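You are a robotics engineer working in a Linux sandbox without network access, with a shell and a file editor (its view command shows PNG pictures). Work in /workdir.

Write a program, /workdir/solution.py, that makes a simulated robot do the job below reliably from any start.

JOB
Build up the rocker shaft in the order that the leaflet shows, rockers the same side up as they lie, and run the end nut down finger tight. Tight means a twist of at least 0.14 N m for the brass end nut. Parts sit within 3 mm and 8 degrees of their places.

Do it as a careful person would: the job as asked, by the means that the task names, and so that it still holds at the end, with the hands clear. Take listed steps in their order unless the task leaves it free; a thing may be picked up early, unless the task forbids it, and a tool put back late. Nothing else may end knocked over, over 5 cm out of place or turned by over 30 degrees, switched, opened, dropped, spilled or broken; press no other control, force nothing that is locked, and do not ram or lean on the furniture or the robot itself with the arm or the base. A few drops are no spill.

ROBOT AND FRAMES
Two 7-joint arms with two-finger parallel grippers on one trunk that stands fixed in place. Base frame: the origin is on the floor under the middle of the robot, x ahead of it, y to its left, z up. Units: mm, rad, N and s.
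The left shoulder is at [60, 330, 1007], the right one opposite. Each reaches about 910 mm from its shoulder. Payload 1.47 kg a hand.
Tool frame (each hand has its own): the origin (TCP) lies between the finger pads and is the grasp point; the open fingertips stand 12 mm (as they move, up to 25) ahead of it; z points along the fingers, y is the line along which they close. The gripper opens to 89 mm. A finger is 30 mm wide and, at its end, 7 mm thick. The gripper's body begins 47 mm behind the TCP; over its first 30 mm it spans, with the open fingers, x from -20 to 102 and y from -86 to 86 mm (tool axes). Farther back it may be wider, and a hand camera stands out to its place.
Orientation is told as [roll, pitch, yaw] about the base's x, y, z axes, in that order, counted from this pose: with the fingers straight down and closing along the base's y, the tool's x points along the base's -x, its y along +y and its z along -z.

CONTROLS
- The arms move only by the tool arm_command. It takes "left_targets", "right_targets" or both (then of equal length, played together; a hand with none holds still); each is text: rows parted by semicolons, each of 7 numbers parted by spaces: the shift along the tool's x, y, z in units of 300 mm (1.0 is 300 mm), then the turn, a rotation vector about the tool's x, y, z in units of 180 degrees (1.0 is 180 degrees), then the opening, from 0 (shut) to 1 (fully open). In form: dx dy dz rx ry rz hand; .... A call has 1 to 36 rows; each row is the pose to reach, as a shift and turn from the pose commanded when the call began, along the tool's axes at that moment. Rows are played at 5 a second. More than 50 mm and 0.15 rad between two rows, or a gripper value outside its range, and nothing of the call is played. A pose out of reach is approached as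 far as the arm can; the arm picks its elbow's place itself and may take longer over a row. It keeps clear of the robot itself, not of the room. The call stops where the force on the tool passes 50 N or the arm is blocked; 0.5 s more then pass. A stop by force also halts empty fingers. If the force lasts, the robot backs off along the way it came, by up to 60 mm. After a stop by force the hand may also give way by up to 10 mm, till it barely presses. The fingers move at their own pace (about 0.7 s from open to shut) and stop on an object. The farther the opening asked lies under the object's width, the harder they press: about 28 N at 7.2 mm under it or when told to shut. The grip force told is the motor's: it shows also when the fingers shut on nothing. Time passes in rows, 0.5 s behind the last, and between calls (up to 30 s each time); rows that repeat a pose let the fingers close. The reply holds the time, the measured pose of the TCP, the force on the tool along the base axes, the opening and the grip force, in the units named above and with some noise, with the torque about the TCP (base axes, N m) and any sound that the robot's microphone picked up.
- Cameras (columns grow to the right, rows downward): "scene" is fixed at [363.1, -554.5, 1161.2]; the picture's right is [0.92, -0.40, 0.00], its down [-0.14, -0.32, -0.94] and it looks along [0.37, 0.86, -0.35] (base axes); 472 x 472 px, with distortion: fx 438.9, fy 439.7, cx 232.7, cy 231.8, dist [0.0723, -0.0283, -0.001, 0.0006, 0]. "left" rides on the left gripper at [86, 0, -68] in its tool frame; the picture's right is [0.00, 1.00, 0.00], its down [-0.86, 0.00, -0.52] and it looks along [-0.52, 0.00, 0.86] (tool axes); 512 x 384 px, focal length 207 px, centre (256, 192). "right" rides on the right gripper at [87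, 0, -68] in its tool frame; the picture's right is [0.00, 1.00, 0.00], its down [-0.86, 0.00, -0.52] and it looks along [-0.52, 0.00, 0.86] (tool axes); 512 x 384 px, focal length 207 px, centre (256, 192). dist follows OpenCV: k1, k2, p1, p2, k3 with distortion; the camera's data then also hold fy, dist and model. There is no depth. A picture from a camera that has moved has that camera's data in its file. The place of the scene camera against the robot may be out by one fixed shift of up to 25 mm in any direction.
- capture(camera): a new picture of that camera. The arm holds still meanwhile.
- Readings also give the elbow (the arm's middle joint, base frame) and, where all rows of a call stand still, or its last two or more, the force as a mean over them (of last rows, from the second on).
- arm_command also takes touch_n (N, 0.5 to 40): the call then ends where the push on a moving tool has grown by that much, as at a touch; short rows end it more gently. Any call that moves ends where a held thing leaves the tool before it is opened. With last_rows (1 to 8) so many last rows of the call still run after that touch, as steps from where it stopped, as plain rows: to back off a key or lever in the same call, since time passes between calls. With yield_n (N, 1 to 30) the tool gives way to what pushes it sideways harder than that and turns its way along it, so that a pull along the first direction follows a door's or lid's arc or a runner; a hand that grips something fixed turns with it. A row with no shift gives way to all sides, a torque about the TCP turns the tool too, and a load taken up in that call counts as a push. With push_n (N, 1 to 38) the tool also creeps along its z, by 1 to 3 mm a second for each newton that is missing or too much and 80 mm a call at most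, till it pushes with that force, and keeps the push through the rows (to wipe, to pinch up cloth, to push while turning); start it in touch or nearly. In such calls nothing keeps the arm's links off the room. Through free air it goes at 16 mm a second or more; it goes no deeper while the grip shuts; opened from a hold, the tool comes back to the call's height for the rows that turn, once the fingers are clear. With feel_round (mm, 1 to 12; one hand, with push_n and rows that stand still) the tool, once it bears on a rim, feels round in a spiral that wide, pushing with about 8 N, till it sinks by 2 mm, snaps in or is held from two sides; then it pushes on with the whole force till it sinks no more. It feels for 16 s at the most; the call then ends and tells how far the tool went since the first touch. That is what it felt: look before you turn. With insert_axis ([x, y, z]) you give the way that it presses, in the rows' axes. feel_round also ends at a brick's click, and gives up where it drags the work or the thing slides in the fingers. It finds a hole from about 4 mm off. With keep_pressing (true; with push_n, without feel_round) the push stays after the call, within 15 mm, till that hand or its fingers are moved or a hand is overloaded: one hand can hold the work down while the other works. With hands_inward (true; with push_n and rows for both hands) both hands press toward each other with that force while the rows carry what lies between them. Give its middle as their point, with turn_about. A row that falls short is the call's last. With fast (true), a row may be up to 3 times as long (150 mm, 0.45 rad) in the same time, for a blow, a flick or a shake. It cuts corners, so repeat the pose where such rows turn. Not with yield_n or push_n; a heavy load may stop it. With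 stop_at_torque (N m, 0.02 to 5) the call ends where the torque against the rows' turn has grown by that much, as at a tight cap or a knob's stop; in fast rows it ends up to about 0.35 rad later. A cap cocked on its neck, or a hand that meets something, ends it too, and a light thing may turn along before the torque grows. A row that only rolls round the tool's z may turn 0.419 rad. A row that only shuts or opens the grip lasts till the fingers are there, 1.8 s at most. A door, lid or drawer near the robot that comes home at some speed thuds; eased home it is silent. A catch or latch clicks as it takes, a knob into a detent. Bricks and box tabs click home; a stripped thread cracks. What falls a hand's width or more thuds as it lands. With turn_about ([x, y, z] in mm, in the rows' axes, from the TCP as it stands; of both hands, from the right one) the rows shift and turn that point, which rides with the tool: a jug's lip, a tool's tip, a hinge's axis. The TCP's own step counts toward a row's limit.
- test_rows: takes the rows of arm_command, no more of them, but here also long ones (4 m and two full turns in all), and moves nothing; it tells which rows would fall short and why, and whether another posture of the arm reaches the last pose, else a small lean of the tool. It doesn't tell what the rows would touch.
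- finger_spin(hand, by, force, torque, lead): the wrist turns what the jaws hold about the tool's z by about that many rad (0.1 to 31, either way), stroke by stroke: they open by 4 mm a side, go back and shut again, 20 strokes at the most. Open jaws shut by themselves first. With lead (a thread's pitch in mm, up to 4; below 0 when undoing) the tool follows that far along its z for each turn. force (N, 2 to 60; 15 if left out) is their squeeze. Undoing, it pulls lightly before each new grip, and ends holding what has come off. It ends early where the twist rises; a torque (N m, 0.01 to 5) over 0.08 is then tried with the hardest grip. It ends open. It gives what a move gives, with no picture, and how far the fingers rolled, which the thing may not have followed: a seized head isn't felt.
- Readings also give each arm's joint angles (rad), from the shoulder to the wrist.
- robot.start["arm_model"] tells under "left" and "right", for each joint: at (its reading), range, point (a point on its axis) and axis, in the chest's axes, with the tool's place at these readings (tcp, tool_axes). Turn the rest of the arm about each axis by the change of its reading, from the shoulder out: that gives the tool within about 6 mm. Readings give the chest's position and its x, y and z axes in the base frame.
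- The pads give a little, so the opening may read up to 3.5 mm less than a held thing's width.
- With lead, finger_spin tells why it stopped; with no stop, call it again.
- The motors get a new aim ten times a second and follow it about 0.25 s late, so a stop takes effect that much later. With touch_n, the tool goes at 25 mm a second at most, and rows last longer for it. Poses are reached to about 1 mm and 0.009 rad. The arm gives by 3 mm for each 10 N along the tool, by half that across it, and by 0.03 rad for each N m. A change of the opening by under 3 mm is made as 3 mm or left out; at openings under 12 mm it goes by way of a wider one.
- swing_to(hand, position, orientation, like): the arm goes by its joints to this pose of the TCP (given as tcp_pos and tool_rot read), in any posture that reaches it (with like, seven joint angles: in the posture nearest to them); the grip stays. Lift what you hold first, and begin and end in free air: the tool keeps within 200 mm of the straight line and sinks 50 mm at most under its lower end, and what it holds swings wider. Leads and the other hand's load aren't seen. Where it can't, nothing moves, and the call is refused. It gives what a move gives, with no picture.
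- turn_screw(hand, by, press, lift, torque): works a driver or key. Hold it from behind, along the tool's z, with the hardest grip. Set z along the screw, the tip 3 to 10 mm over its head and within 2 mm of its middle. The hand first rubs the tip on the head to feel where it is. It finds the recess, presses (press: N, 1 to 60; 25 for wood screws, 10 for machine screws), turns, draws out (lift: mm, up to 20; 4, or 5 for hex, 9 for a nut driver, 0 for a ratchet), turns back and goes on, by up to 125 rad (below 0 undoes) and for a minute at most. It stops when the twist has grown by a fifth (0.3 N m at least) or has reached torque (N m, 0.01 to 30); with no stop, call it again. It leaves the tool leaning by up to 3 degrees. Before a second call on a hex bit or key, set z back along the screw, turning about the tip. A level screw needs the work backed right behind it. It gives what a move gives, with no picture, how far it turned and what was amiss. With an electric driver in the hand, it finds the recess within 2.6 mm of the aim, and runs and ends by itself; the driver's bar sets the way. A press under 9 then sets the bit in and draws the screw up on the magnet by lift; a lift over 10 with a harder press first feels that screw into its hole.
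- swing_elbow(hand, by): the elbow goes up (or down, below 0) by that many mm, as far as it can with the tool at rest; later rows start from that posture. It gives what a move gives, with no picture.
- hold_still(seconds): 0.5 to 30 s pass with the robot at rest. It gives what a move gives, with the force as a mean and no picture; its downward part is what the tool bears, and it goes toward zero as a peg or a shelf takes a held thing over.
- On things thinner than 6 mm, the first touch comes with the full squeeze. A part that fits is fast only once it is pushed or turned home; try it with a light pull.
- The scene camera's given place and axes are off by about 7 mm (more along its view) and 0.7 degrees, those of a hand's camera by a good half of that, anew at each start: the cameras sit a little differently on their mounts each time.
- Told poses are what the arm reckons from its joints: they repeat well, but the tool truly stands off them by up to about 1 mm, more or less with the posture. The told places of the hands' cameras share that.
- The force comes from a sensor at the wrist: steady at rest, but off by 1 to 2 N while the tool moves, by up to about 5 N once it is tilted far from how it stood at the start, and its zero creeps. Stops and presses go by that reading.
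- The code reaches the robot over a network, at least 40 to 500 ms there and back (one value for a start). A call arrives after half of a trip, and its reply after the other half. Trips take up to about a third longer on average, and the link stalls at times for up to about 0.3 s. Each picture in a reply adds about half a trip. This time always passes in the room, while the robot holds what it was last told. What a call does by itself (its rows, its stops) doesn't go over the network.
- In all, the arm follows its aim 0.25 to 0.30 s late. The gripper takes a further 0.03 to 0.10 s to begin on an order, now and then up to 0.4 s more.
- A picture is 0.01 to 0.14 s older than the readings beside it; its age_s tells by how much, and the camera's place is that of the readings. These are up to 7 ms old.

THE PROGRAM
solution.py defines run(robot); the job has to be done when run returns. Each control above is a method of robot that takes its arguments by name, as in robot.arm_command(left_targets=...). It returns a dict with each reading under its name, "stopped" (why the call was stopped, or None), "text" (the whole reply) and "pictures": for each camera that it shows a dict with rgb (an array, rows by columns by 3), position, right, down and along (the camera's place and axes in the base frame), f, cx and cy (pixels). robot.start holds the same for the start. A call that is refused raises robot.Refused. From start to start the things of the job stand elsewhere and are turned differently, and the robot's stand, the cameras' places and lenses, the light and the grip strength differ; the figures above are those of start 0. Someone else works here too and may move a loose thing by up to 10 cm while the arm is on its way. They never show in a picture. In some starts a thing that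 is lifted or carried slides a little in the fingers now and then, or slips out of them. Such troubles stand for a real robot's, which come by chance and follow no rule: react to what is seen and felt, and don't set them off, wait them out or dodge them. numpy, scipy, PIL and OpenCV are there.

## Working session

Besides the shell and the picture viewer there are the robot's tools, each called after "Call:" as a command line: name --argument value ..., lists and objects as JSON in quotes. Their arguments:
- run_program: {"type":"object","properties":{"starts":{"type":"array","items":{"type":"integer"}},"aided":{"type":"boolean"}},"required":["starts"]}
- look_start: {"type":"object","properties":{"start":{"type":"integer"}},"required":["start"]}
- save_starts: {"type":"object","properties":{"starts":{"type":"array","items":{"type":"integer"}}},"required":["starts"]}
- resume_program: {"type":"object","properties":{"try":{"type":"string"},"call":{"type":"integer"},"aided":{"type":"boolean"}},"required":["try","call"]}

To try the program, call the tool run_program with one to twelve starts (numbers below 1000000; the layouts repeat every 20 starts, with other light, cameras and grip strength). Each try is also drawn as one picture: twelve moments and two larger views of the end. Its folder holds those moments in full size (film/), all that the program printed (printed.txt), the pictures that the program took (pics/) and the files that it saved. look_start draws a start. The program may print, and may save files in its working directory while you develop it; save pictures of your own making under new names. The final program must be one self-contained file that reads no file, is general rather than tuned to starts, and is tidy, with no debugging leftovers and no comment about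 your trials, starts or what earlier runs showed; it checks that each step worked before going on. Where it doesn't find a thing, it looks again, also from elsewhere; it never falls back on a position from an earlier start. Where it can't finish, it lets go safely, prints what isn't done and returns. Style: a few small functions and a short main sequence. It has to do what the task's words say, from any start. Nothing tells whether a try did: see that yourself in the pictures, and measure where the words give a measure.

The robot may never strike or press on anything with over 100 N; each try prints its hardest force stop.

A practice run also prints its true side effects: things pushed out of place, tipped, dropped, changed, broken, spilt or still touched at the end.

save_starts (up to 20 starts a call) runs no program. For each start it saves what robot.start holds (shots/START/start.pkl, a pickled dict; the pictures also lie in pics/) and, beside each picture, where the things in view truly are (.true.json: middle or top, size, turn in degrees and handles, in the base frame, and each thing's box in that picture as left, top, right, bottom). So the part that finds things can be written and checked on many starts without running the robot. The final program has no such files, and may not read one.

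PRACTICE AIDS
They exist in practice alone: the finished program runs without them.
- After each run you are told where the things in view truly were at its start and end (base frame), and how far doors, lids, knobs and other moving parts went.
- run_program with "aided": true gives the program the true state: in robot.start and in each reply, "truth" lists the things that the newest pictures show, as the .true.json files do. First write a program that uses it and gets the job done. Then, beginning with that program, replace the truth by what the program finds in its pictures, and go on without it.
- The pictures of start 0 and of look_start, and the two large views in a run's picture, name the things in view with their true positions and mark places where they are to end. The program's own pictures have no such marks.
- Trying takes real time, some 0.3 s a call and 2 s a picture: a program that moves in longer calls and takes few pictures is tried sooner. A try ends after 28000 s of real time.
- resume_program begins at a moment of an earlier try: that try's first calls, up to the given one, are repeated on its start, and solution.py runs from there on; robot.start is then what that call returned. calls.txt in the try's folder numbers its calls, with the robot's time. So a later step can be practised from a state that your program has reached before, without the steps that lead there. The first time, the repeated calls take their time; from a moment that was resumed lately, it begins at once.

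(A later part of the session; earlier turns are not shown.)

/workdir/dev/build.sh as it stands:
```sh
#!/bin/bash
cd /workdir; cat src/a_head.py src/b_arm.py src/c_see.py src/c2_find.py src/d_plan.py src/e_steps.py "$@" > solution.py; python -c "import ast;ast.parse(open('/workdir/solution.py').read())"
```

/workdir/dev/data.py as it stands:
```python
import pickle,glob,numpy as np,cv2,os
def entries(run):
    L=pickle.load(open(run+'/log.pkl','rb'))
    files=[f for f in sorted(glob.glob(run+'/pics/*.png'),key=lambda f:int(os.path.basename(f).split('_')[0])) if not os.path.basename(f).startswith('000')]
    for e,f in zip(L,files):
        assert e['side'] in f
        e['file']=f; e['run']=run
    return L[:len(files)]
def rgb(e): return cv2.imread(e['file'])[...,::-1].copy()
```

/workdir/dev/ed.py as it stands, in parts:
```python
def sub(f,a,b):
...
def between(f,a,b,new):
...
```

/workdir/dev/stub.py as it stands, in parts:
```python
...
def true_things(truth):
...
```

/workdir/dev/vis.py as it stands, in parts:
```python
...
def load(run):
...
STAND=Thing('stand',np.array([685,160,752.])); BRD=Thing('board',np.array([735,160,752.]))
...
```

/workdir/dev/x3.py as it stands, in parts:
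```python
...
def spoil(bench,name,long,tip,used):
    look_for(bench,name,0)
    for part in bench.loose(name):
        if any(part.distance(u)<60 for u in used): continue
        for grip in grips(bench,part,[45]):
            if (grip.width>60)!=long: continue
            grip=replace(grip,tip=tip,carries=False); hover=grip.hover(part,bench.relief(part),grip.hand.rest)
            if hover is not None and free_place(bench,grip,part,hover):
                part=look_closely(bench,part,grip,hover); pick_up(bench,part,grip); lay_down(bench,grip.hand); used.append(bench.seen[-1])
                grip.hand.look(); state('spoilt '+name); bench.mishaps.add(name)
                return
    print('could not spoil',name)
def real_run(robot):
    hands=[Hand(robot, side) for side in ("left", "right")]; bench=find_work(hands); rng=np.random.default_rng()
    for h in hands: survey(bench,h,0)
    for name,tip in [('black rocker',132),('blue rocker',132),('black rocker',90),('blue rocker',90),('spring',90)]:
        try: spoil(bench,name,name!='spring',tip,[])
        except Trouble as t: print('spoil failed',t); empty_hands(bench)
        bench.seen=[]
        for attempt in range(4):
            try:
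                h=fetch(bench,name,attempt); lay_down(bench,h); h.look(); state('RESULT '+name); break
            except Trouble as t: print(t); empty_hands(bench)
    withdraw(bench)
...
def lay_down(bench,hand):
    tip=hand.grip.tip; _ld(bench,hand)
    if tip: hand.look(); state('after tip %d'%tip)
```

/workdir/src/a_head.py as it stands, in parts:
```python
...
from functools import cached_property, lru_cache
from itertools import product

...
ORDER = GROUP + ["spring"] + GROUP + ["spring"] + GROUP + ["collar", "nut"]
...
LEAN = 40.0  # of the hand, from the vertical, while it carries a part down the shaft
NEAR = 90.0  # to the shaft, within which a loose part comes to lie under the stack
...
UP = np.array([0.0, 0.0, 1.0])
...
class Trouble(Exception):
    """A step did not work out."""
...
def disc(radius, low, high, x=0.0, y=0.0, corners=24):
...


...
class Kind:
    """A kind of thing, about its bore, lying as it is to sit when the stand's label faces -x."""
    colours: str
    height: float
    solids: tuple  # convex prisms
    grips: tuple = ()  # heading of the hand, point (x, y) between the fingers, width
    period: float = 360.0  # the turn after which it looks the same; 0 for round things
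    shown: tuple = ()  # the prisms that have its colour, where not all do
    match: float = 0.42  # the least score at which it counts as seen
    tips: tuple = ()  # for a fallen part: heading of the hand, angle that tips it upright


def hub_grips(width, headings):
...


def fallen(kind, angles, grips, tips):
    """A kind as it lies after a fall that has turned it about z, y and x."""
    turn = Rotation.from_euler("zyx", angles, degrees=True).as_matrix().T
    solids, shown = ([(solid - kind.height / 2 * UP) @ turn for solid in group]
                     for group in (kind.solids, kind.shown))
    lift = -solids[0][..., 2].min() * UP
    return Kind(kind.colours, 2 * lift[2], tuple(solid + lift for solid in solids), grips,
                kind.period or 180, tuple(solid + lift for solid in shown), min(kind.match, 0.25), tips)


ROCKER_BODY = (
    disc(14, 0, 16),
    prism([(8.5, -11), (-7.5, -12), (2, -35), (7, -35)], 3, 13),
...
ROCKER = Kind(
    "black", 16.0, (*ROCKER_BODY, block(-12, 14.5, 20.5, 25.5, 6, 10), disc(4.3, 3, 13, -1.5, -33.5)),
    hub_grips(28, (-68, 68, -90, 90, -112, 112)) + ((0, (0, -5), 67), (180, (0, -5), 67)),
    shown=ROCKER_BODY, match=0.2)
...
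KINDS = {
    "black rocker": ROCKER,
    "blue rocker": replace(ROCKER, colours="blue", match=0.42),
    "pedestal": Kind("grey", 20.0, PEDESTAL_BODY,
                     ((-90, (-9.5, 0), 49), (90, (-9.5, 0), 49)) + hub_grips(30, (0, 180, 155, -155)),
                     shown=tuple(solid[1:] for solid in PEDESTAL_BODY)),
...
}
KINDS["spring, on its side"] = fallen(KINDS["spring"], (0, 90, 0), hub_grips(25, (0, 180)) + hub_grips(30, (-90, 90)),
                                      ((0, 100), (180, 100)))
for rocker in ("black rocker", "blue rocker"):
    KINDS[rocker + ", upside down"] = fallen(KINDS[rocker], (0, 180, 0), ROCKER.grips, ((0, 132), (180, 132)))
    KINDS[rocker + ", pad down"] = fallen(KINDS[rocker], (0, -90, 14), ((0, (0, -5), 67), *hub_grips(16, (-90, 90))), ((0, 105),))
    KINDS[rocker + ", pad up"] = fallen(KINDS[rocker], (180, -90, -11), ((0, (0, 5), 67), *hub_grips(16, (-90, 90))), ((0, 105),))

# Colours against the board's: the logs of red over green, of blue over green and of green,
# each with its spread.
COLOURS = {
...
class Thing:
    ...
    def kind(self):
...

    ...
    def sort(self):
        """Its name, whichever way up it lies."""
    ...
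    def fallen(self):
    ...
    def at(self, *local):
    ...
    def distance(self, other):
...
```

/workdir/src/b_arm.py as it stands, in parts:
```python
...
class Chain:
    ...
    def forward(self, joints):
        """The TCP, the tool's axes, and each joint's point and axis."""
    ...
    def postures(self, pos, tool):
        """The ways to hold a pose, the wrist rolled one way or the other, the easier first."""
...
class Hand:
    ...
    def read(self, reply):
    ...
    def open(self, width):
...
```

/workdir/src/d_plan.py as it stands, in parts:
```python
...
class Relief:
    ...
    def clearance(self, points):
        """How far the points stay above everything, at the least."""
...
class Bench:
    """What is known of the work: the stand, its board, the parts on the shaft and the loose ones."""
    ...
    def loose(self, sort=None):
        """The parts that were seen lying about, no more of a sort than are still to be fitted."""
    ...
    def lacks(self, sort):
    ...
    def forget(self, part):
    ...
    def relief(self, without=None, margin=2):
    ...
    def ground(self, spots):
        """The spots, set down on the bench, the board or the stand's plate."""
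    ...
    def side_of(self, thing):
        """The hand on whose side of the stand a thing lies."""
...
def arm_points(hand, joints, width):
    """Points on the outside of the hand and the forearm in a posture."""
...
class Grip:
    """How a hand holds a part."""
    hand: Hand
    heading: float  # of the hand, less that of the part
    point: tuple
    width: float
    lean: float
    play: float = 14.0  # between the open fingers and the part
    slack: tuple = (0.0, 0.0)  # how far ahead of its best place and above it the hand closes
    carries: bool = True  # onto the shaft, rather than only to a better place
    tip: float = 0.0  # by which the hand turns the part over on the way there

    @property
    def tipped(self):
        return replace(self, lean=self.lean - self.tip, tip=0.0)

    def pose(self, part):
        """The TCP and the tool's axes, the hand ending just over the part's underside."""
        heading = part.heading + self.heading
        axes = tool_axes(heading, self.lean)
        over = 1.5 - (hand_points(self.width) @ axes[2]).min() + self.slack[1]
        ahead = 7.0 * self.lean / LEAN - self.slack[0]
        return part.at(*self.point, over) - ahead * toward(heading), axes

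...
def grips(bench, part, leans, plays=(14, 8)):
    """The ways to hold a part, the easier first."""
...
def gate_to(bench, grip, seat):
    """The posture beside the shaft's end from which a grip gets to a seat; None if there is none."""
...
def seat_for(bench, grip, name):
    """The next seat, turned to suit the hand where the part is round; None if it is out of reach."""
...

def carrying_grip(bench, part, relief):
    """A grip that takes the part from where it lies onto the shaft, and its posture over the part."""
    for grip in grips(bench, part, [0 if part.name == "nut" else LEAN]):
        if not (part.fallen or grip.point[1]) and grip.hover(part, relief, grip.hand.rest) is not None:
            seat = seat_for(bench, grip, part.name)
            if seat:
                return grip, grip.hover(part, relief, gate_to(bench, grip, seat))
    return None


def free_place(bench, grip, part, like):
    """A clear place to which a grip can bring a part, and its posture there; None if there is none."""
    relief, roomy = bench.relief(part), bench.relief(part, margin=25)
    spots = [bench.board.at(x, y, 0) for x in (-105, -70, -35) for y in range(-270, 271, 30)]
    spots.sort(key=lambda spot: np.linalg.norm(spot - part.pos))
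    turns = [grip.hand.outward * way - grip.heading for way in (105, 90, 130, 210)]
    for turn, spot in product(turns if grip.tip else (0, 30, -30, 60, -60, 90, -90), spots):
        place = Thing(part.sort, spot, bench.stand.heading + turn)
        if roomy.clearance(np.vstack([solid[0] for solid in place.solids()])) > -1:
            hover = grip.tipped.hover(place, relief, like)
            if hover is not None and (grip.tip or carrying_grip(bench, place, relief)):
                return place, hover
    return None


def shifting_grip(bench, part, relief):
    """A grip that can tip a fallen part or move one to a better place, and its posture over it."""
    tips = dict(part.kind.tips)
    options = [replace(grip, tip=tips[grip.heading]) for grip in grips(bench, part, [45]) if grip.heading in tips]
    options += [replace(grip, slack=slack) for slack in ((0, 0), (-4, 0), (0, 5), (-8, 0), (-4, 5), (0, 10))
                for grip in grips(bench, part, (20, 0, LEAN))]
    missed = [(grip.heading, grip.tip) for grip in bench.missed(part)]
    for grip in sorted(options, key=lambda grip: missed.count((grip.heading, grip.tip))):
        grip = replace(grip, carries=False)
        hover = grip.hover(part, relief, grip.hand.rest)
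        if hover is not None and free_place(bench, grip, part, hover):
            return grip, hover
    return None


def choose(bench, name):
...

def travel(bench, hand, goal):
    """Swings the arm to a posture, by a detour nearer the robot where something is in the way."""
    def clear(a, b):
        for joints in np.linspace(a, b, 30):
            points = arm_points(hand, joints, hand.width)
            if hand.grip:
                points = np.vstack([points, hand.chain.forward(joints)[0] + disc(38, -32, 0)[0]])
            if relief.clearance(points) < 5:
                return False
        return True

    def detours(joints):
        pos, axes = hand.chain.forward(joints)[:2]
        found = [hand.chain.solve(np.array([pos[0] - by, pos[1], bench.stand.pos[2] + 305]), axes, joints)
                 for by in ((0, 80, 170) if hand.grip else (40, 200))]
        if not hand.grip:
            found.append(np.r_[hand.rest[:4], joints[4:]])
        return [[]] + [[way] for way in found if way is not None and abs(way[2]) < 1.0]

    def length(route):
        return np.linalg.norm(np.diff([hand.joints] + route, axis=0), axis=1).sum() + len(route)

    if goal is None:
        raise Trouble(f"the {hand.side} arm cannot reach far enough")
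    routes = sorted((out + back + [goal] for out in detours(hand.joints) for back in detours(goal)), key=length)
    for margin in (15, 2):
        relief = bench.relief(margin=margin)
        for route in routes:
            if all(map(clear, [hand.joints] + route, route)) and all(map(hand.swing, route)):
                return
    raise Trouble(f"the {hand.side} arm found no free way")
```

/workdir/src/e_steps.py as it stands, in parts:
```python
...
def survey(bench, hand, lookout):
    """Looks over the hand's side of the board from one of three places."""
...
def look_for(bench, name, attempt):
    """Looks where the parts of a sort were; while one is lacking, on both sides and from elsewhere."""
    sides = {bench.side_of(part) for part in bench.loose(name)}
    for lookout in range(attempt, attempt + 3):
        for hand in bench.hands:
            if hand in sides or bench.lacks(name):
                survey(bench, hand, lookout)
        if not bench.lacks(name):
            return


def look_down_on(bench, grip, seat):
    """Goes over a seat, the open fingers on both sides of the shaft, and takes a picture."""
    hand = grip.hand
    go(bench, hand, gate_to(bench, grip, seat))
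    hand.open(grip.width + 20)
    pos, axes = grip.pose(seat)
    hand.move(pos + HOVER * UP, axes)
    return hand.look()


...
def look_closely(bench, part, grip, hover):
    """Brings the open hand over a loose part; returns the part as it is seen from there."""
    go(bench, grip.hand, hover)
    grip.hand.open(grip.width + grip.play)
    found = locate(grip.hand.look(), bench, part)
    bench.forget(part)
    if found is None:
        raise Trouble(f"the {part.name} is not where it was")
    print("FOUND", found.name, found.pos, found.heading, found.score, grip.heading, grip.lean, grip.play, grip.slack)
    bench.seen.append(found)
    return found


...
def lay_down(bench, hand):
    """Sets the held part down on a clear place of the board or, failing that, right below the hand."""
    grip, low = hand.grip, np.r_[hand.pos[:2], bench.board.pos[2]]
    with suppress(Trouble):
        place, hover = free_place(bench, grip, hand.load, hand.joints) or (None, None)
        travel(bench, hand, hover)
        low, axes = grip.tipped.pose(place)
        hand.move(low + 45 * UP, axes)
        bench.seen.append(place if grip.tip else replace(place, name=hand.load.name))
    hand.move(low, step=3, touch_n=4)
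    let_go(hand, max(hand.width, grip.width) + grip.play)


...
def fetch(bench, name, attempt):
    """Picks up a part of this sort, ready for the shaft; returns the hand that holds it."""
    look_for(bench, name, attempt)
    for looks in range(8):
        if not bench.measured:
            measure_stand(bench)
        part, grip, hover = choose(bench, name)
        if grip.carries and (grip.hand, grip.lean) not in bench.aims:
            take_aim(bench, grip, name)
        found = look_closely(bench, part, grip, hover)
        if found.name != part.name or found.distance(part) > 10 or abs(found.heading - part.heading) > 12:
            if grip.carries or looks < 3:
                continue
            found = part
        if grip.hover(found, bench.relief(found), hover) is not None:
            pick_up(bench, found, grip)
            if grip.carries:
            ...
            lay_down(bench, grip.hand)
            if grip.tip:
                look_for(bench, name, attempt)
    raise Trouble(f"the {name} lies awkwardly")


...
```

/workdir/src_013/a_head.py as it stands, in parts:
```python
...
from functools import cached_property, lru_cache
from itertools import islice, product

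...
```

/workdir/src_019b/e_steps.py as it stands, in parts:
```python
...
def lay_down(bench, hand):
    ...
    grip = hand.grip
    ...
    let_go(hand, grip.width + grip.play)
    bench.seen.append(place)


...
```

Call:
run_program --starts '[26,2,9]' --aided true

```text
start 26: the program ran to its end; ended at 848 s after 456 calls; force stops 0; side effects: none; picture: runs/021_start26/film.png
truly, at the start (base frame, mm): black exhaust rocker middle [692.0, 405.0, 760.0], turned -82.0 degrees; alloy pedestal middle [700.0, 304.0, 762.0], turned -86.0 degrees; blue inlet rocker middle [767.0, -110.0, 760.0], turned -85.0 degrees; yellow spacer spring middle [620.0, -20.0, 767.0], turned -90.0 degrees; black exhaust rocker middle [621.0, 410.0, 760.0], turned -96.0 degrees; alloy pedestal middle [780.0, 311.0, 762.0], turned -95.0 degrees; blue inlet rocker middle [691.0, -105.0, 760.0], turned -98.0 degrees; yellow spacer spring middle [690.0, -20.0, 767.0], turned -90.0 degrees; black exhaust rocker middle [766.0, 410.0, 760.0], turned -94.0 degrees; alloy pedestal middle [620.0, 305.0, 762.0], turned -90.0 degrees; blue inlet rocker middle [622.0, -110.0, 760.0], turned -86.0 degrees; bronze thrust collar middle [765.0, -10.0, 757.0], turned -90.0 degrees; brass end nut middle [645.0, 45.0, 758.0], turned -90.0 degrees; rocker shaft stand middle [685.0, 160.0, 884.0], turned -90.0 degrees; rocker job board middle [735.0, 160.0, 752.0], turned -90.0 degrees
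truly, at the end (base frame, mm): black exhaust rocker middle [701.0, 393.0, 760.0], turned -91.0 degrees; alloy pedestal middle [700.0, 304.0, 762.0], turned -86.0 degrees; blue inlet rocker middle [767.0, -110.0, 760.0], turned -85.0 degrees; yellow spacer spring middle [632.0, -87.0, 767.0], turned -45.0 degrees; black exhaust rocker middle [662.0, 34.0, 760.0], turned -144.0 degrees; alloy pedestal middle [780.0, 311.0, 762.0], turned -95.0 degrees; blue inlet rocker middle [703.0, -90.0, 760.0], turned -92.0 degrees; yellow spacer spring middle [690.0, -20.0, 767.0], turned -90.0 degrees; black exhaust rocker middle [766.0, 410.0, 760.0], turned -94.0 degrees; alloy pedestal middle [620.0, 305.0, 762.0], turned -90.0 degrees; blue inlet rocker middle [634.0, 364.0, 764.0], turned -82.0 degrees; bronze thrust collar middle [765.0, -10.0, 757.0], turned -90.0 degrees; brass end nut middle [622.0, 64.0, 758.0], turned -84.0 degrees; rocker shaft stand middle [685.0, 160.0, 884.0], turned -90.0 degrees

start 2: the program ran to its end; ended at 2050 s after 1331 calls; force stops 0; side effects: none; picture: runs/021_start2/film.png
truly, at the start (base frame, mm): black exhaust rocker middle [692.0, 406.0, 760.0], turned -82.0 degrees; alloy pedestal middle [700.0, 304.0, 762.0], turned -86.0 degrees; blue inlet rocker middle [767.0, -109.0, 760.0], turned -85.0 degrees; yellow spacer spring middle [620.0, -20.0, 767.0], turned -90.0 degrees; black exhaust rocker middle [621.0, 410.0, 760.0], turned -96.0 degrees; alloy pedestal middle [780.0, 311.0, 762.0], turned -95.0 degrees; blue inlet rocker middle [691.0, -105.0, 760.0], turned -98.0 degrees; yellow spacer spring middle [690.0, -20.0, 767.0], turned -90.0 degrees; black exhaust rocker middle [766.0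, 410.0, 760.0], turned -94.0 degrees; alloy pedestal middle [620.0, 305.0, 762.0], turned -90.0 degrees; blue inlet rocker middle [622.0, -109.0, 760.0], turned -86.0 degrees; bronze thrust collar middle [765.0, -10.0, 757.0], turned -90.0 degrees; brass end nut middle [645.0, 45.0, 758.0], turned -90.0 degrees; rocker shaft stand middle [685.0, 160.0, 884.0], turned -90.0 degrees
truly, at the end (base frame, mm): black exhaust rocker middle [692.0, 406.0, 760.0], turned -82.0 degrees; alloy pedestal middle [700.0, 304.0, 762.0], turned -86.0 degrees; blue inlet rocker middle [767.0, -109.0, 760.0], turned -85.0 degrees; yellow spacer spring middle [702.0, 41.0, 767.0], turned -104.0 degrees; black exhaust rocker middle [628.0, 389.0, 760.0], turned -81.0 degrees; alloy pedestal middle [780.0, 311.0, 762.0], turned -95.0 degrees; blue inlet rocker middle [691.0, -105.0, 760.0], turned -98.0 degrees; yellow spacer spring middle [699.0, -31.0, 767.0], turned -90.0 degrees; black exhaust rocker middle [766.0, 410.0, 760.0], turned -94.0 degrees; alloy pedestal middle [620.0, 305.0, 762.0], turned -90.0 degrees; blue inlet rocker middle [630.0, -94.0, 760.0], turned -96.0 degrees; bronze thrust collar middle [765.0, -10.0, 757.0], turned -90.0 degrees; brass end nut middle [641.0, 53.0, 758.0], turned -87.0 degrees; rocker shaft stand middle [685.0, 160.0, 884.0], turned -90.0 degrees

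start 9: the program ran to its end; ended at 559 s after 263 calls; force stops 0; side effects: none; picture: runs/021_start9/film.png
truly, at the start (base frame, mm): black exhaust rocker middle [692.0, 405.0, 760.0], turned -82.0 degrees; alloy pedestal middle [700.0, 304.0, 762.0], turned -86.0 degrees; blue inlet rocker middle [767.0, -110.0, 760.0], turned -85.0 degrees; yellow spacer spring middle [620.0, -20.0, 767.0], turned -90.0 degrees; black exhaust rocker middle [621.0, 410.0, 760.0], turned -96.0 degrees; alloy pedestal middle [780.0, 311.0, 762.0], turned -95.0 degrees; blue inlet rocker middle [691.0, -105.0, 760.0], turned -98.0 degrees; yellow spacer spring middle [690.0, -20.0, 767.0], turned -90.0 degrees; black exhaust rocker middle [766.0, 410.0, 760.0], turned -94.0 degrees; alloy pedestal middle [620.0, 305.0, 762.0], turned -90.0 degrees; blue inlet rocker middle [622.0, -110.0, 760.0], turned -86.0 degrees; bronze thrust collar middle [765.0, -10.0, 757.0], turned -90.0 degrees; brass end nut middle [645.0, 45.0, 758.0], turned -90.0 degrees
truly, at the end (base frame, mm): black exhaust rocker middle [705.0, 392.0, 760.0], turned -91.0 degrees; alloy pedestal middle [700.0, 304.0, 762.0], turned -86.0 degrees; blue inlet rocker middle [767.0, -110.0, 760.0], turned -85.0 degrees; yellow spacer spring middle [632.0, 280.0, 767.0], turned 81.0 degrees; black exhaust rocker middle [629.0, -12.0, 760.0], turned -125.0 degrees; alloy pedestal middle [780.0, 311.0, 762.0], turned -95.0 degrees; blue inlet rocker middle [691.0, -105.0, 760.0], turned -98.0 degrees; yellow spacer spring middle [690.0, -20.0, 767.0], turned -90.0 degrees; black exhaust rocker middle [766.0, 410.0, 760.0], turned -94.0 degrees; alloy pedestal middle [618.0, 333.0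, 762.0], turned -104.0 degrees; blue inlet rocker middle [626.0, -107.0, 760.0], turned -85.0 degrees; bronze thrust collar middle [765.0, -10.0, 757.0], turned -90.0 degrees; brass end nut middle [645.0, 45.0, 758.0], turned -90.0 degrees; rocker shaft stand middle [685.0, 160.0, 884.0], turned -90.0 degrees
```

```bash
cd /workdir; cat > dev/s2.py <<'EOF'
import sys,re
for run in sys.argv[1:]:
    print(run); n=0; last=None; out=[]
    for l in open(run+'/printed.txt'):
        m=re.match(r'   #(\d+)',l)
        if m: n=int(m[1]); continue
        l=re.sub(r'(\d)\.\d+',r'\1',l.strip()).replace('black rocker','K').replace('blue rocker','B').replace("'",'')
        if not l or l[:3] in('AIM','STA') and not l.startswith('STATE') or l.startswith('STATE spoilt'): continue
        if l.startswith('FOUND'):
            m=re.match(r'FOUND (.*?) \[\s*(\S+)\s+(\S+).*\] (\S+) \S+ (\S+) (\S+)',l); l='<%s %s,%s h%s g%s/%s>'%m.groups()
        else: l='\n  #%d %s'%(n,l[:150])
        out.append(l)
    print(' '.join(out)[:int(__import__('os').environ.get('N',3500))])
EOF
python dev/s2.py runs/021_start9 runs/021_start26; N=2200 python dev/s2.py runs/021_start2
```

```text
runs/021_start9

  #26 could not spoil K <K 621,413 h-5 g-68/40> 
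  #46 STATE RESULT K [] 
  #52 could not spoil B <B 622,-105 h5 g68/40> 
  #74 STATE RESULT B [] <K 635,398 h-1 g0/45> 
  #91 STATE after tip 90 [(black ex, [639, 408, 764], 121, 90)] <K, pad down 642,403 h210 g90/20> <K, pad down 642,403 h210 g90/20> <K, pad up 635,397 h180 g0/45> <K, pad up 635,395 h180 g90/20> <K, pad up 635,397 h-0 g0/45> 
  #142 STATE after tip 105 [(black ex, [635, -2, 775], -125, 38)] <K 691,408 h8 g-68/40> 
  #164 STATE RESULT K [(black ex, [635, -2, 775], -125, 38)] 
  #167 could not spoil B <B 623,-105 h5 g68/40> 
  #181 the B slipped in the fingers <B 625,-102 h8 g68/40> 
  #200 STATE RESULT B [(black ex, [635, -2, 775], -125, 38)] <spring 620,-24 h0 g60/45> 
  #219 STATE after tip 90 [(yellow s, [638, 283, 765], 164, 90)] <spring, on its side 638,281 h74 g180/45> 
  #242 STATE after tip 100 [(yellow s, [637, 266, 767], 80, 180)] <spring 639,262 h0 g-60/40> 
  #262 STATE RESULT spring [(yellow s, [632, 280, 767], 81, 180)] 
  #263 end t 558
runs/021_start26

  #26 could not spoil K <K 620,412 h-5 g-68/40> 
  #46 STATE RESULT K [] 
  #52 could not spoil B <B 619,-103 h5 g68/40> 
  #76 STATE RESULT B [] <K 631,396 h-0 g0/45> 
  #93 STATE after tip 90 [(black ex, [635, 408, 764], 122, 90)] <K, pad down 636,403 h32 g90/20> <K, pad up 639,403 h32 g0/45> <K, pad up 639,404 h32 g0/45> 
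  #122 STATE after tip 105 [(black ex, [632, 23, 768], -133, 18)] <K 637,34 h316 g-90/20> 
  #137 the K, upside down slipped in the fingers <K, upside down 647,49 h345 g112/40> <K, upside down 665,35 h-61 g112/20> <K, upside down 665,35 h-57 g112/20> <K, upside down 665,35 h-59 g112/20> <K, upside down 665,35 h-57 g112/20> <K, upside down 665,36 h-58 g112/20> <K, upside down 665,34 h-58 g112/20> <K, upside down 666,35 h-58 g112/20> 
  #234 the K lies awkwardly <K, upside down 667,33 h299 g0/45> <K, upside down 665,35 h303 g112/20> 
  #260 the K is not where it was <K 767,412 h-2 g0/40> <K 690,407 h8 g-68/40> 
  #280 STATE RESULT K [(black ex, [662, 34, 760], -144, 180)] <B 634,-86 h-0 g0/45> 
  #300 STATE after tip 90 [(black ex, [662, 34, 760], -144, 180), (blue inl, [642, 394, 764], 40, 90)] <B, pad down 637,390 h669 g90/20> <B, pad up 638,389 h669 g0/45> <B, pad up 638,388 h669 g0/45> 
  #320 the B, pad up slipped in the fingers <B, pad down 640,389 h665 g90/20> <B, pad up 641,387 h664 g0/45> <B, pad up 641,386 h663 g0/45> <B, pad up 642,389 h663 g90/20> <B, pad down 636,385 h123 g90/20> 
  #364 the B, pad down is not where it was <B 689,-98 h353 g68/40> 
  #380 STATE RESULT B [(black ex, [662, 34, 760], -144, 180), (blue inl, [634, 364, 764], -82, 90)] <spring 622,-17 h0 g60/45> 
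  #396 STATE after tip 90 [(yellow s, [628, -46, 764], 164, 90), (black ex, [662, 34, 760], -144, 180), (blue inl, [634, 364, 764], -82, 90)] <spring, on its side 626,-45 h74 g0/20> <spring, on its side 631,-54 h0 g0/45> 
  #439 STATE after tip 100 [(black ex, [662, 34, 760], -144, 180), (blue inl, [634, 364, 764], -82, 90)] <spring 637,-96 h0 g60/40> 
  #455 STATE RESULT spring [(black ex, [662, 34, 760], -144, 180), (blue inl, [634, 364, 764], -82, 90)] 
  #456 end t 847
runs/021_start2

  #26 could not spoil K <K 619,413 h-5 g-68/40> 
  #46 STATE RESULT K [] <B 621,-101 h5 g0/45> 
  #73 STATE after tip 132 [(blue inl, [621, -76, 760], 42, 180)] <B, upside down 616,-75 h129 g-68/20> <B 616,-77 h504 g90/0> <B, upside down 618,-76 h498 g-90/40> <B, upside down 616,-76 h498 g-90/20> <B, upside down 632,-83 h-3 g0/45> 
  #225 STATE after tip 132 [(blue inl, [628, -91, 760], -91, 180)] <B, upside down 630,-84 h-4 g0/45> 
  #341 STATE after tip 132 [(blue inl, [627, -90, 760], -91, 180)] <B, upside down 630,-83 h-4 g0/45> 
  #352 the B did not come between the fingers <B, upside down 660,-96 h338 g0/45> 
  #370 STATE after tip 132 [] <B 620,-76 h153 g-90/20> <B 629,-83 h0 g68/20> <B 628,-86 h-3 g68/20> <B 629,-87 h-7 g68/20> <B 628,-87 h-8 g68/20> <B 628,-87 h-4 g68/20> <B 628,-88 h-7 g68/20> 
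  #451 the B lies awkwardly <B 629,-86 h351 g68/20> <B, pad down 628,-95 h167 g-90/20> <B 628,-86 h346 g-90/20> <B 628,-87 h345 g68/20> <B 629,-87 h-4 g68/20> <B 628,-87 h-5 g68/20> <B 628,-87 h-9 g68/20> <B 629,-87 h-5 g68/20> 
  #525 the B lies awkwardly <B 628,-87 h351 g68/20> <B 629,-86 h-3 g68/20> <B 628,-87 h-6 g68/20> <B 629,-85 h-3 g68/20> <B 628,-86 h-4 g68/20> <B 629,-86 h-3 g68/20> <B 628,-86 h-4 g68/20> <B 628,-87 h-7 g68/20> 
  #617 the B lies awkwardly <K 630,394 h-0 g0/45> 
  #637 STATE after tip 90 [(black ex, [633, 405, 764], 120, 90)] <K, pad down 634,400 h210 g90/20> <K, pad down 634,400 h390 g90/20> <K, pad up 636,401 h389 g0/45> <K, pad up 636,400 h389 g0/45> 
  #668 STATE after tip 105 [(black ex, [636, 18, 765], -161, 36)] <K 644,22 h466 g90/20> <K, pad up 631,397 h-176 g0/45> 
  #706 STATE after tip 105 [(black ex, [639, 393, 760], 120, 180)] <K, upside down 640,388 h208 g90/20> <K, upside down 628,391 h-1 g-68/20> 
  #732 the K lies awkwardly <K, upside down 628,393 h5 g-68/20> <K, upside down 628,392 h6 g-68/20> <K, upside down 628,392 h6 g-68/20> <K, upside down 629,391 h7 g-68/20> <K, upside down 628,393 h6 g-68/20> <K, upside down 629,391 h5 g-68/20> <K, upside down 628,393 h6 g-68/20> <K, upside down 628,392 h6 g-68/20> 
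  #824 the K lies awkwardly <K, upside down 629,392 h5 g-68/20> 
  #840 the K, pad down is not where it was <K, 
```

```bash
cd /workdir; awk '/#14[0-9] |#15[0-9] |#21[5-9] |#22[0-5] /' runs/021_start2/printed.txt | sed 's/ F\[[^]]*\]//; s/<genexpr>>//g' | cut -c1-210
```

```text
   #140 y_down>lay_down>travel>swing>swing>swing REFUSED it found no way there; nothing moved
   #141 t227 fetch>lay_down>lay_down>travel>swing r swing p[623.6, -88.7, 1056.0] w67.2 q[0.3, 0.5, 0.6, 1.3, 2.1, -1.0, 1.2]  
   #142 fetch>lay_down>lay_down>travel>swing REFUSED it found no way there; nothing moved
   #143 fetch>lay_down>lay_down>travel>swing>swing REFUSED it found no way there; nothing moved
   #144 y_down>lay_down>travel>swing>swing>swing REFUSED it found no way there; nothing moved
   #145 t229 fetch>lay_down>lay_down>travel>swing r swing p[543.2, -88.9, 1055.5] w67.2 q[0.5, 0.2, 0.3, 1.7, 2.3, -0.9, 1.3]  
   #146 fetch>lay_down>lay_down>travel>swing REFUSED it found no way there; nothing moved
   #147 fetch>lay_down>lay_down>travel>swing>swing REFUSED it found no way there; nothing moved
   #148 y_down>lay_down>travel>swing>swing>swing REFUSED it found no way there; nothing moved
   #149 t230 fetch>lay_down>lay_down>travel>swing r swing p[452.6, -88.7, 1055.4] w67.2 q[0.8, 0.0, 0.1, 2.0, 2.3, -0.9, 1.5]  
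   #150 fetch>lay_down>lay_down>travel>swing REFUSED it found no way there; nothing moved
   #151 fetch>lay_down>lay_down>travel>swing>swing REFUSED it found no way there; nothing moved
   #152 y_down>lay_down>travel>swing>swing>swing REFUSED it found no way there; nothing moved
   #153 t232 fetch>lay_down>lay_down>travel>swing r swing p[624.0, -88.4, 1055.8] w67.2 q[0.3, 0.5, 0.6, 1.3, 2.1, -1.0, 1.2]  
   #154 fetch>lay_down>lay_down>travel>swing REFUSED it found no way there; nothing moved
   #155 fetch>lay_down>lay_down>travel>swing>swing REFUSED it found no way there; nothing moved
   #156 y_down>lay_down>travel>swing>swing>swing REFUSED it found no way there; nothing moved
   #157 t234 fetch>lay_down>lay_down>travel>swing r swing p[543.3, -89.1, 1055.9] w67.2 q[0.5, 0.2, 0.3, 1.7, 2.3, -0.9, 1.3]  
   #158 fetch>lay_down>lay_down>travel>swing REFUSED it found no way there; nothing moved
   #159 fetch>lay_down>lay_down>travel>swing>swing REFUSED it found no way there; nothing moved
   #215 fetch>lay_down>lay_down>travel>swing REFUSED it found no way there; nothing moved
   #216 fetch>lay_down>lay_down>travel>swing>swing REFUSED it found no way there; nothing moved
   #217 y_down>lay_down>travel>swing>swing>swing REFUSED it found no way there; nothing moved
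   #218 t259 fetch>lay_down>lay_down>travel>swing r swing p[623.8, -89.0, 1055.6] w67.2 q[0.3, 0.5, 0.6, 1.3, 2.1, -1.0, 1.2]  
   #219 fetch>lay_down>lay_down>travel>swing REFUSED it found no way there; nothing moved
   #220 fetch>lay_down>lay_down>travel>swing>swing REFUSED it found no way there; nothing moved
   #221 y_down>lay_down>travel>swing>swing>swing REFUSED it found no way there; nothing moved
   #222 t272 fetch>lay_down>lay_down r arm_c p[623.1, -88.9, 776.7] w67.2 q[0.5, 0.8, 0.3, 1.9, 1.3, -0.7, 2.4] stopped in row 34 (right hand): the force on the tool changed by as much as was asked; the command
   #223 t273 fetch>lay_down>lay_down>let_go>open r arm_c p[623.1, -88.9, 776.6] w80.8 q[0.5, 0.8, 0.3, 1.9, 1.3, -0.7, 2.4]  
   #224 t274 fetch>lay_down>lay_down>let_go r arm_c p[623.3, -88.7, 866.6] w80.8 q[0.5, 0.6, 0.3, 1.8, 1.6, -0.7, 2.0]  
   #225 fetch>lay_down picture
```

```bash
cd /workdir; awk '/#(6[0-9]|7[0-3]|12[6-9]|13[0-6]|36[0-9]) /' runs/021_start2/printed.txt | grep -v -E "picture|close_on" | sed 's/ F\[[^]]*\]//; s/<genexpr>>//g; s/lay_down>//g' | cut -c1-150; python - <<'EOF'
exec(open('dev/vis.py').read())
hands,L=load('runs/021_start2'); print(hands['right'].chain.low,hands['right'].chain.high)
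b=Bench(list(hands.values()),STAND,BRD); rel=b.relief(); h=hands['right']
for w in (75,90,105,210,225,240):
    g=Grip(h,0,(0,-5),67,-87); pos,ax=g.pose(Thing('black rocker',np.array([630,-80,752.]),-w))
    print(w,[j.round(1) for j in h.chain.postures(pos+90*UP,ax)])
EOF
```

```text
   #60 spoil>travel>swing REFUSED it found no way there; nothing moved
   #61 spoil>travel>swing>swing REFUSED it found no way there; nothing moved
   #62 y_down>travel>swing>swing>swing REFUSED it found no way there; nothing moved
   #63 spoil>travel>swing REFUSED it found no way there; nothing moved
   #64 spoil>travel>swing>swing REFUSED it found no way there; nothing moved
   #65 t111 y_down>travel>swing>swing>swing r swing p[546.8, 60.4, 870.8] w66.9 q[0.7, 0.4, 0.0, 2.1, 0.6, 0.0, 2.2]  
   #66 t113 y_down>travel>swing>swing>swing r swing p[446.1, 59.1, 838.2] w66.9 q[0.8, 0.3, -0.0, 2.1, -0.1, 0.5, 2.3]  
   #67 t115 spoil>travel>swing>swing r swing p[538.3, -75.0, 1055.6] w66.9 q[1.0, 0.2, -0.1, 2.1, -1.6, 1.5, 2.3]  
   #68 t116 spoil>travel>swing r swing p[618.8, -75.0, 892.2] w66.9 q[1.1, 0.7, -0.3, 1.9, -1.6, 1.2, 2.6]  
   #69 t118 spoil>lay_down r arm_c p[618.9, -74.6, 847.6] w66.9 q[1.1, 0.8, -0.3, 1.9, -1.6, 1.2, 2.6]  
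   #70 t121 spoil>lay_down r arm_c p[618.7, -74.8, 801.9] w66.9 q[1.1, 0.9, -0.3, 1.8, -1.6, 1.2, 2.7]  
   #71 t122 spoil>let_go>open r arm_c p[618.8, -74.6, 802.0] w80.3 q[1.1, 0.9, -0.3, 1.8, -1.6, 1.2, 2.7]  
   #72 t124 spoil>let_go r arm_c p[618.7, -75.3, 891.9] w80.3 q[1.1, 0.7, -0.3, 1.9, -1.6, 1.2, 2.6]  
   #126 fetch>travel>swing REFUSED it found no way there; nothing moved
   #127 fetch>travel>swing>swing REFUSED it found no way there; nothing moved
   #128 y_down>travel>swing>swing>swing REFUSED it found no way there; nothing moved
   #129 t221 fetch>travel>swing r swing p[453.6, -88.3, 1055.7] w67.2 q[0.9, 0.0, 0.0, 2.0, 2.3, -0.9, 1.5]  
   #130 fetch>travel>swing REFUSED it found no way there; nothing moved
   #131 fetch>travel>swing>swing REFUSED it found no way there; nothing moved
   #132 y_down>travel>swing>swing>swing REFUSED it found no way there; nothing moved
   #133 t223 fetch>travel>swing r swing p[543.7, -88.7, 1055.9] w67.2 q[0.5, 0.2, 0.3, 1.7, 2.3, -0.9, 1.3]  
   #134 fetch>travel>swing REFUSED it found no way there; nothing moved
   #135 fetch>travel>swing>swing REFUSED it found no way there; nothing moved
   #136 y_down>travel>swing>swing>swing REFUSED it found no way there; nothing moved
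   #362 t390 fetch>pick_up r arm_c p[651.0, -98.1, 866.6] w67.2 q[0.7, 0.5, -0.2, 1.9, -1.2, 0.5, -1.3]  
   #363 fetch>travel>swing REFUSED it found no way there; nothing moved
   #364 t394 fetch>travel>swing>swing r swing p[630.4, -103.5, 850.0] w67.2 q[0.9, 0.6, -0.3, 1.9, -1.4, 0.9, 0.6]  
   #365 t397 fetch>travel>swing>swing r swing p[618.8, -75.1, 891.5] w67.2 q[1.1, 0.7, -0.3, 1.9, -1.6, 1.2, 2.6]  
   #366 t398 fetch>lay_down r arm_c p[618.9, -74.4, 847.1] w67.2 q[1.1, 0.8, -0.3, 1.9, -1.6, 1.2, 2.6]  
   #367 t402 fetch>lay_down r arm_c p[618.5, -74.4, 802.3] w67.2 q[1.1, 0.9, -0.3, 1.8, -1.6, 1.2, 2.7]  
   #368 t403 fetch>let_go>open r arm_c p[618.5, -74.4, 802.4] w80.8 q[1.1, 0.9, -0.3, 1.8, -1.6, 1.2, 2.7]  
   #369 t405 fetch>let_go r arm_c p[618.4, -74.0, 892.4] w80.8 q[1.1, 0.7, -0.3, 1.9, -1.6, 1.2, 2.6]  
[-3.05 -2.02 -3.05 -0.05 -3.05 -1.66 -3.05] [3.05 2.06 3.05 3.16 3.05 3.11 3.05]
75 [array([-0.3,  1. ,  0.5,  1.3,  1. ,  1.5, -2.3])]
90 [array([-0.4,  0.8,  0.4,  1.7,  1.3,  1.3, -2.4])]
105 [array([ 0.1,  1.1, -0.2,  1.4, -1.2, -1.5,  0.6]), array([-0.3,  0.6,  0.3,  2. ,  1.7,  1.2, -2.6])]
210 [array([ 0.7,  1.2,  0.2,  1.3,  1.3, -1.5, -0.7]), array([ 1.1,  0.7, -0.4,  1.9, -1.6,  1.2,  2.6])]
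225 [array([ 1.2,  0.9, -0.5,  1.6, -1.2,  1.3,  2.4])]
240 [array([ 1.1,  1.1, -0.5,  1.2, -1. ,  1.6,  2.2])]
```

```bash
cd /workdir; cat > /tmp/e5.py <<'EOF'
exec(open('/workdir/dev/ed.py').read())
between('a_head.py','def fallen(','ROCKER_BODY = (','''def fallen(kind, angles, grips, tips):
    """A kind as it lies after a fall that has turned it about z, y and x."""
    turn = Rotation.from_euler("zyx", angles, degrees=True).as_matrix().T
    solids, shown = ([(solid - kind.height / 2 * UP) @ turn for solid in group]
                     for group in (kind.solids, kind.shown))
    lift = -solids[0][..., 2].min() * UP
    return replace(kind, solids=tuple(solids_ + lift for solids_ in solids), grips=grips, tips=tips,
                   shown=tuple(solid + lift for solid in shown), period=kind.period or 180,
                   match=min(kind.match, 0.25))


'''.replace('solids_','solid'))
sub('a_head.py','for a fallen part: heading of the hand, angle that tips it upright','for a fallen part, the headings toward which it is to be tipped')
between('a_head.py','KINDS["spring, on its side"]','# Colours against','''KINDS["spring, on its side"] = fallen(
    KINDS["spring"], (0, 90, 0), hub_grips(25, (0, 180)) + hub_grips(30, (-90, 90)), (0, 180))
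for colour, (lie, how) in product(("black", "blue"), {
        "upside down": ((0, 180, 0), ROCKER.grips, (0, 180)),
        "pad down": ((0, -90, 14), ((0, (0, -5), 67), *hub_grips(16, (-90, 90))), (0,)),
        "pad up": ((180, -90, -11), ((0, (0, 5), 67), *hub_grips(16, (-90, 90))), (0,))}.items()):
    KINDS[f"{colour} rocker, {lie}"] = fallen(KINDS[f"{colour} rocker"], *how)

''')
between('d_plan.py','    tip: float = 0.0','    def pose','''    tips: bool = False  # the part over on its way, by leaning the other way when it sets it down

    @property
    def tipped(self):
        return replace(self, lean=-self.lean) if self.tips else self

''')
between('d_plan.py','def carrying_grip','def travel','''def carrying_grip(bench, part, relief):
    """A grip that takes the part from where it lies onto the shaft, and its posture over the part."""
    for grip in grips(bench, part, [0 if part.name == "nut" else LEAN]):
        if not grip.point[1] and grip.hover(part, relief, grip.hand.rest) is not None:
            seat = seat_for(bench, grip, part.name)
            if seat:
                return grip, grip.hover(part, relief, gate_to(bench, grip, seat))
    return None


def first_to_move(bench, part, relief, options):
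    """The first of these grips that can bring the part to a free place, and its posture over the part."""
    missed = [grip.heading for grip in bench.missed(part)]
    for grip in sorted(options, key=lambda grip: missed.count(grip.heading)):
        grip = replace(grip, carries=False)
        hover = grip.hover(part, relief, grip.hand.rest)
        if hover is not None and free_place(bench, grip, part, hover):
            return grip, hover
    return None


def working_grip(bench, part, relief):
    """A grip that brings the part on: onto the shaft or, where it has fallen over, toward upright."""
    if not part.fallen:
        return carrying_grip(bench, part, relief)
    return first_to_move(bench, part, relief, [replace(grip, tips=True) for grip in grips(bench, part, [LEAN])
                                               if grip.heading in part.kind.tips])


def shifting_grip(bench, part, relief):
    """A grip that only moves the part from an awkward place to a better one."""
    slacks = (0, 0), (-4, 0), (0, 5), (-8, 0), (-4, 5), (0, 10)
    return first_to_move(bench, part, relief, [replace(grip, slack=slack) for slack in slacks
                                               for grip in grips(bench, part, (20, 0, LEAN))])


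def free_place(bench, grip, part, like):
    """A clear place to which a grip can bring a part, and its posture there; None if there is none."""
    relief, roomy = bench.relief(part, margin=5), bench.relief(part, margin=20)
    spots = [bench.board.at(x, y, 0) for x in (-115, -80, -45, -10) for y in range(-280, 281, 20)]
    spots.sort(key=lambda spot: np.linalg.norm(spot - part.pos))
    turns = [grip.hand.outward * way - grip.heading for way in (70, 105, 140)] if grip.tips else (0, 30, -30, 60, -60)
    for spot, turn in product(spots, turns):
        place = Thing(part.name, spot, bench.stand.heading + turn)
        if roomy.clearance(np.vstack(place.solids()[:2] + place.solids()[-1:], ).reshape(-1, 3)) > -1:
            hover = grip.tipped.hover(place, relief, like)
            if hover is not None and (grip.tips or working_grip(bench, place, relief)):
                return place, hover
    return None


def choose(bench, name):
    """A loose part of this sort, a grip for it and the posture over it."""
    def rank(option):
        part, planner = option
        can_wait = not part.fallen and part.distance(bench.stand) > NEAR
        return can_wait, (planner is shifting_grip) != bool(bench.missed(part))

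    for part, planner in sorted(product(bench.loose(name), (working_grip, shifting_grip)), key=rank):
        if plan := planner(bench, part, bench.relief(part)):
            return part, *plan
    raise Trouble(f"no {name} was found within reach")


''')
sub('d_plan.py','np.vstack(place.solids()[:2] + place.solids()[-1:], ).reshape(-1, 3)','np.vstack([solid.reshape(-1, 3) for solid in place.solids()]) * [1, 1, 0] + spot[2] * UP')
between('d_plan.py','    def clear(a, b):','    def detours','''    def clear(route, relief):
        for joints in np.vstack([np.linspace(a, b, 30) for a, b in zip([hand.joints] + route, route)]):
            points = arm_points(hand, joints, hand.width)
            if hand.grip:
                points = np.vstack([points, hand.chain.forward(joints)[0] + disc(38, -32, 0)[0]])
            if relief.clearance(points) < 5:
                return False
        return True

''')
between('d_plan.py','    for margin in (15, 2):',None,'''    reliefs = (bench.relief(margin=margin) for margin in (15, 2))
    free = (route for relief in reliefs for route in routes if clear(route, relief))
    if not any(all(map(hand.swing, route)) for route in islice(free, 4)):
        raise Trouble(f"the {hand.side} arm found no free way")


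''')
sub('a_head.py','import product','import islice, product')
between('e_steps.py','    sides = {bench.side_of','def look_down_on','''    for lookout in range(attempt, attempt + 3):
        sides = bench.hands if bench.lacks(name) else [bench.side_of(part) for part in bench.loose(name)]
        for hand in bench.hands:
            if hand in sides:
                survey(bench, hand, lookout)
        if not bench.lacks(name):
            return


''')
sub('e_steps.py','bench.seen.append(place if grip.tip else replace(place, name=hand.load.name))','bench.seen.append(place)')
sub('e_steps.py','            if grip.tip:\n','            if grip.tips:\n')
sub('e_steps.py','''    bench.forget(part)
    if gap < NEAR:''','''    bench.forget(part)
    bench.misses.clear()
    if gap < NEAR:''')
s=open('/workdir/dev/x3.py').read()
s=s.replace("grips(bench,part,[45])","grips(bench,part,[40])").replace("tip=tip,carries","tips=True,carries").replace("tip=hand.grip.tip;","tip=hand.grip.tips;")
s=s.replace("""    for name,tip in [('black rocker',132),('blue rocker',132),('black rocker',90),('blue rocker',90),('spring',90)]:
        try: spoil(bench,name,name!='spring',tip,[])""","""    for name,tip in [('black rocker',2),('blue rocker',2),('black rocker',1),('blue rocker',1),('spring',1)]:
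        try:
            if tip==2:
                Grip.tipped=property(lambda g:replace(g,lean=-72,slack=(0,8)) if g.tips else g); spoil(bench,name,False,tip,[]); Grip.tipped=TIPPED
            else: spoil(bench,name,name!='spring',tip,[])""").replace("        bench.seen=[]\n","        Grip.tipped=TIPPED\n")
s+="TIPPED=Grip.tipped\n"
open('/workdir/dev/x3.py','w').write(s)
EOF
python /tmp/e5.py
cat > /tmp/t1.py <<'EOF'
exec(open('dev/vis.py').read())
hands,L=load('runs/020_start2'); b=Bench(list(hands.values()),STAND,BRD)
ALL=[t for t in true_things(hands['left'].robot.start['truth']) if t.name in ORDER]
ALL=[Thing(n,np.array([x,y,752.]),0) for n,x,y in [('black rocker',692,411),('black rocker',766,415),('pedestal',709,304),('pedestal',789,311),('pedestal',629,305),('blue rocker',767,-105),('blue rocker',691,-100),('spring',690,-20),('collar',765,-10),('nut',645,45)]]
for name,poss in (('black rocker, upside down',((625,410),(700,200))),('black rocker, pad up',((625,410),(660,110))),('blue rocker, pad down',((625,-100),(560,0))),('spring, on its side',((620,-20),(640,220)))):
  for pos in poss:
    out=[]
    for h in range(0,360,60):
        p=Thing(name,np.array([*pos,752.]),h); p=replace(p,pos=b.ground(p.pos[None])[0]); b.seen=ALL+[p]; t=time.time(); r=working_grip(b,p,b.relief(p)) or shifting_grip(b,p,b.relief(p))
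        if r:
            t=time.time()-t; pl=free_place(b,r[0],p,r[1])[0]; out.append('%s%d%s>%d,%d,h%d(%.0fs)'%(r[0].hand.side[0],r[0].heading,'T'*r[0].tips,*pl.pos[:2],pl.heading,t))
        else: out.append('none(%.0fs)'%(time.time()-t))
    print(name[-9:],pos,*out,flush=True)
EOF
timeout 550 python /tmp/t1.py
```

```text
side down (625, 410) l0T>620,400,h70(0s) l180T>620,400,h-110(0s) l180T>620,400,h-110(0s) l180T>620,400,h-110(0s) l0T>620,400,h70(0s) l0T>620,400,h70(0s)
side down (700, 200) l-90>620,380,h30(1s) l180>620,380,h30(1s) l112>620,380,h30(1s) l90>620,380,h-60(1s) l0>620,380,h30(1s) l-68>620,380,h30(1s)
r, pad up (625, 410) l0T>620,400,h70(0s) l0T>620,400,h70(0s) l-90>620,400,h0(1s) l90>620,400,h0(1s) l0T>620,400,h70(0s) l0T>620,400,h70(0s)
r, pad up (660, 110) r90>620,0,h30(1s) r0T>620,0,h-140(0s) r-90>620,0,h30(1s) r-90>620,0,h30(1s) r90>620,0,h30(1s) r90>620,0,h30(1s)
 pad down (625, -100) r90>620,-100,h60(1s) r0T>620,-100,h-70(0s) r0T>620,-100,h-70(0s) r-90>620,-100,h60(1s) r90>620,-100,h60(1s) r0T>620,-100,h-70(0s)
 pad down (560, 0) r0T>620,0,h-105(0s) r-90>620,0,h30(1s) r-90>620,0,h30(1s) r-90>620,0,h30(1s) r90>620,0,h30(1s) r90>620,0,h30(1s)
 its side (620, -20) r0T>620,-20,h-70(0s) r0T>620,-20,h-70(0s) r0T>620,-20,h-70(0s) r180T>620,-20,h-250(0s) r180T>620,-20,h-250(0s) r180T>620,-20,h-250(0s)
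 its side (640, 220) l0T>620,380,h70(0s) l180T>620,380,h-110(0s) l180T>620,380,h-110(0s) l180T>620,380,h-110(0s) l0T>620,380,h70(0s) l0T>620,380,h70(0s)
```

```bash
cd /workdir; dev/build.sh dev/rec.py dev/x3.py; python -c "
import importlib.util as u;s=u.spec_from_file_location('s','solution.py');m=u.module_from_spec(s);s.loader.exec_module(m)"
```

```text
(no output)
```

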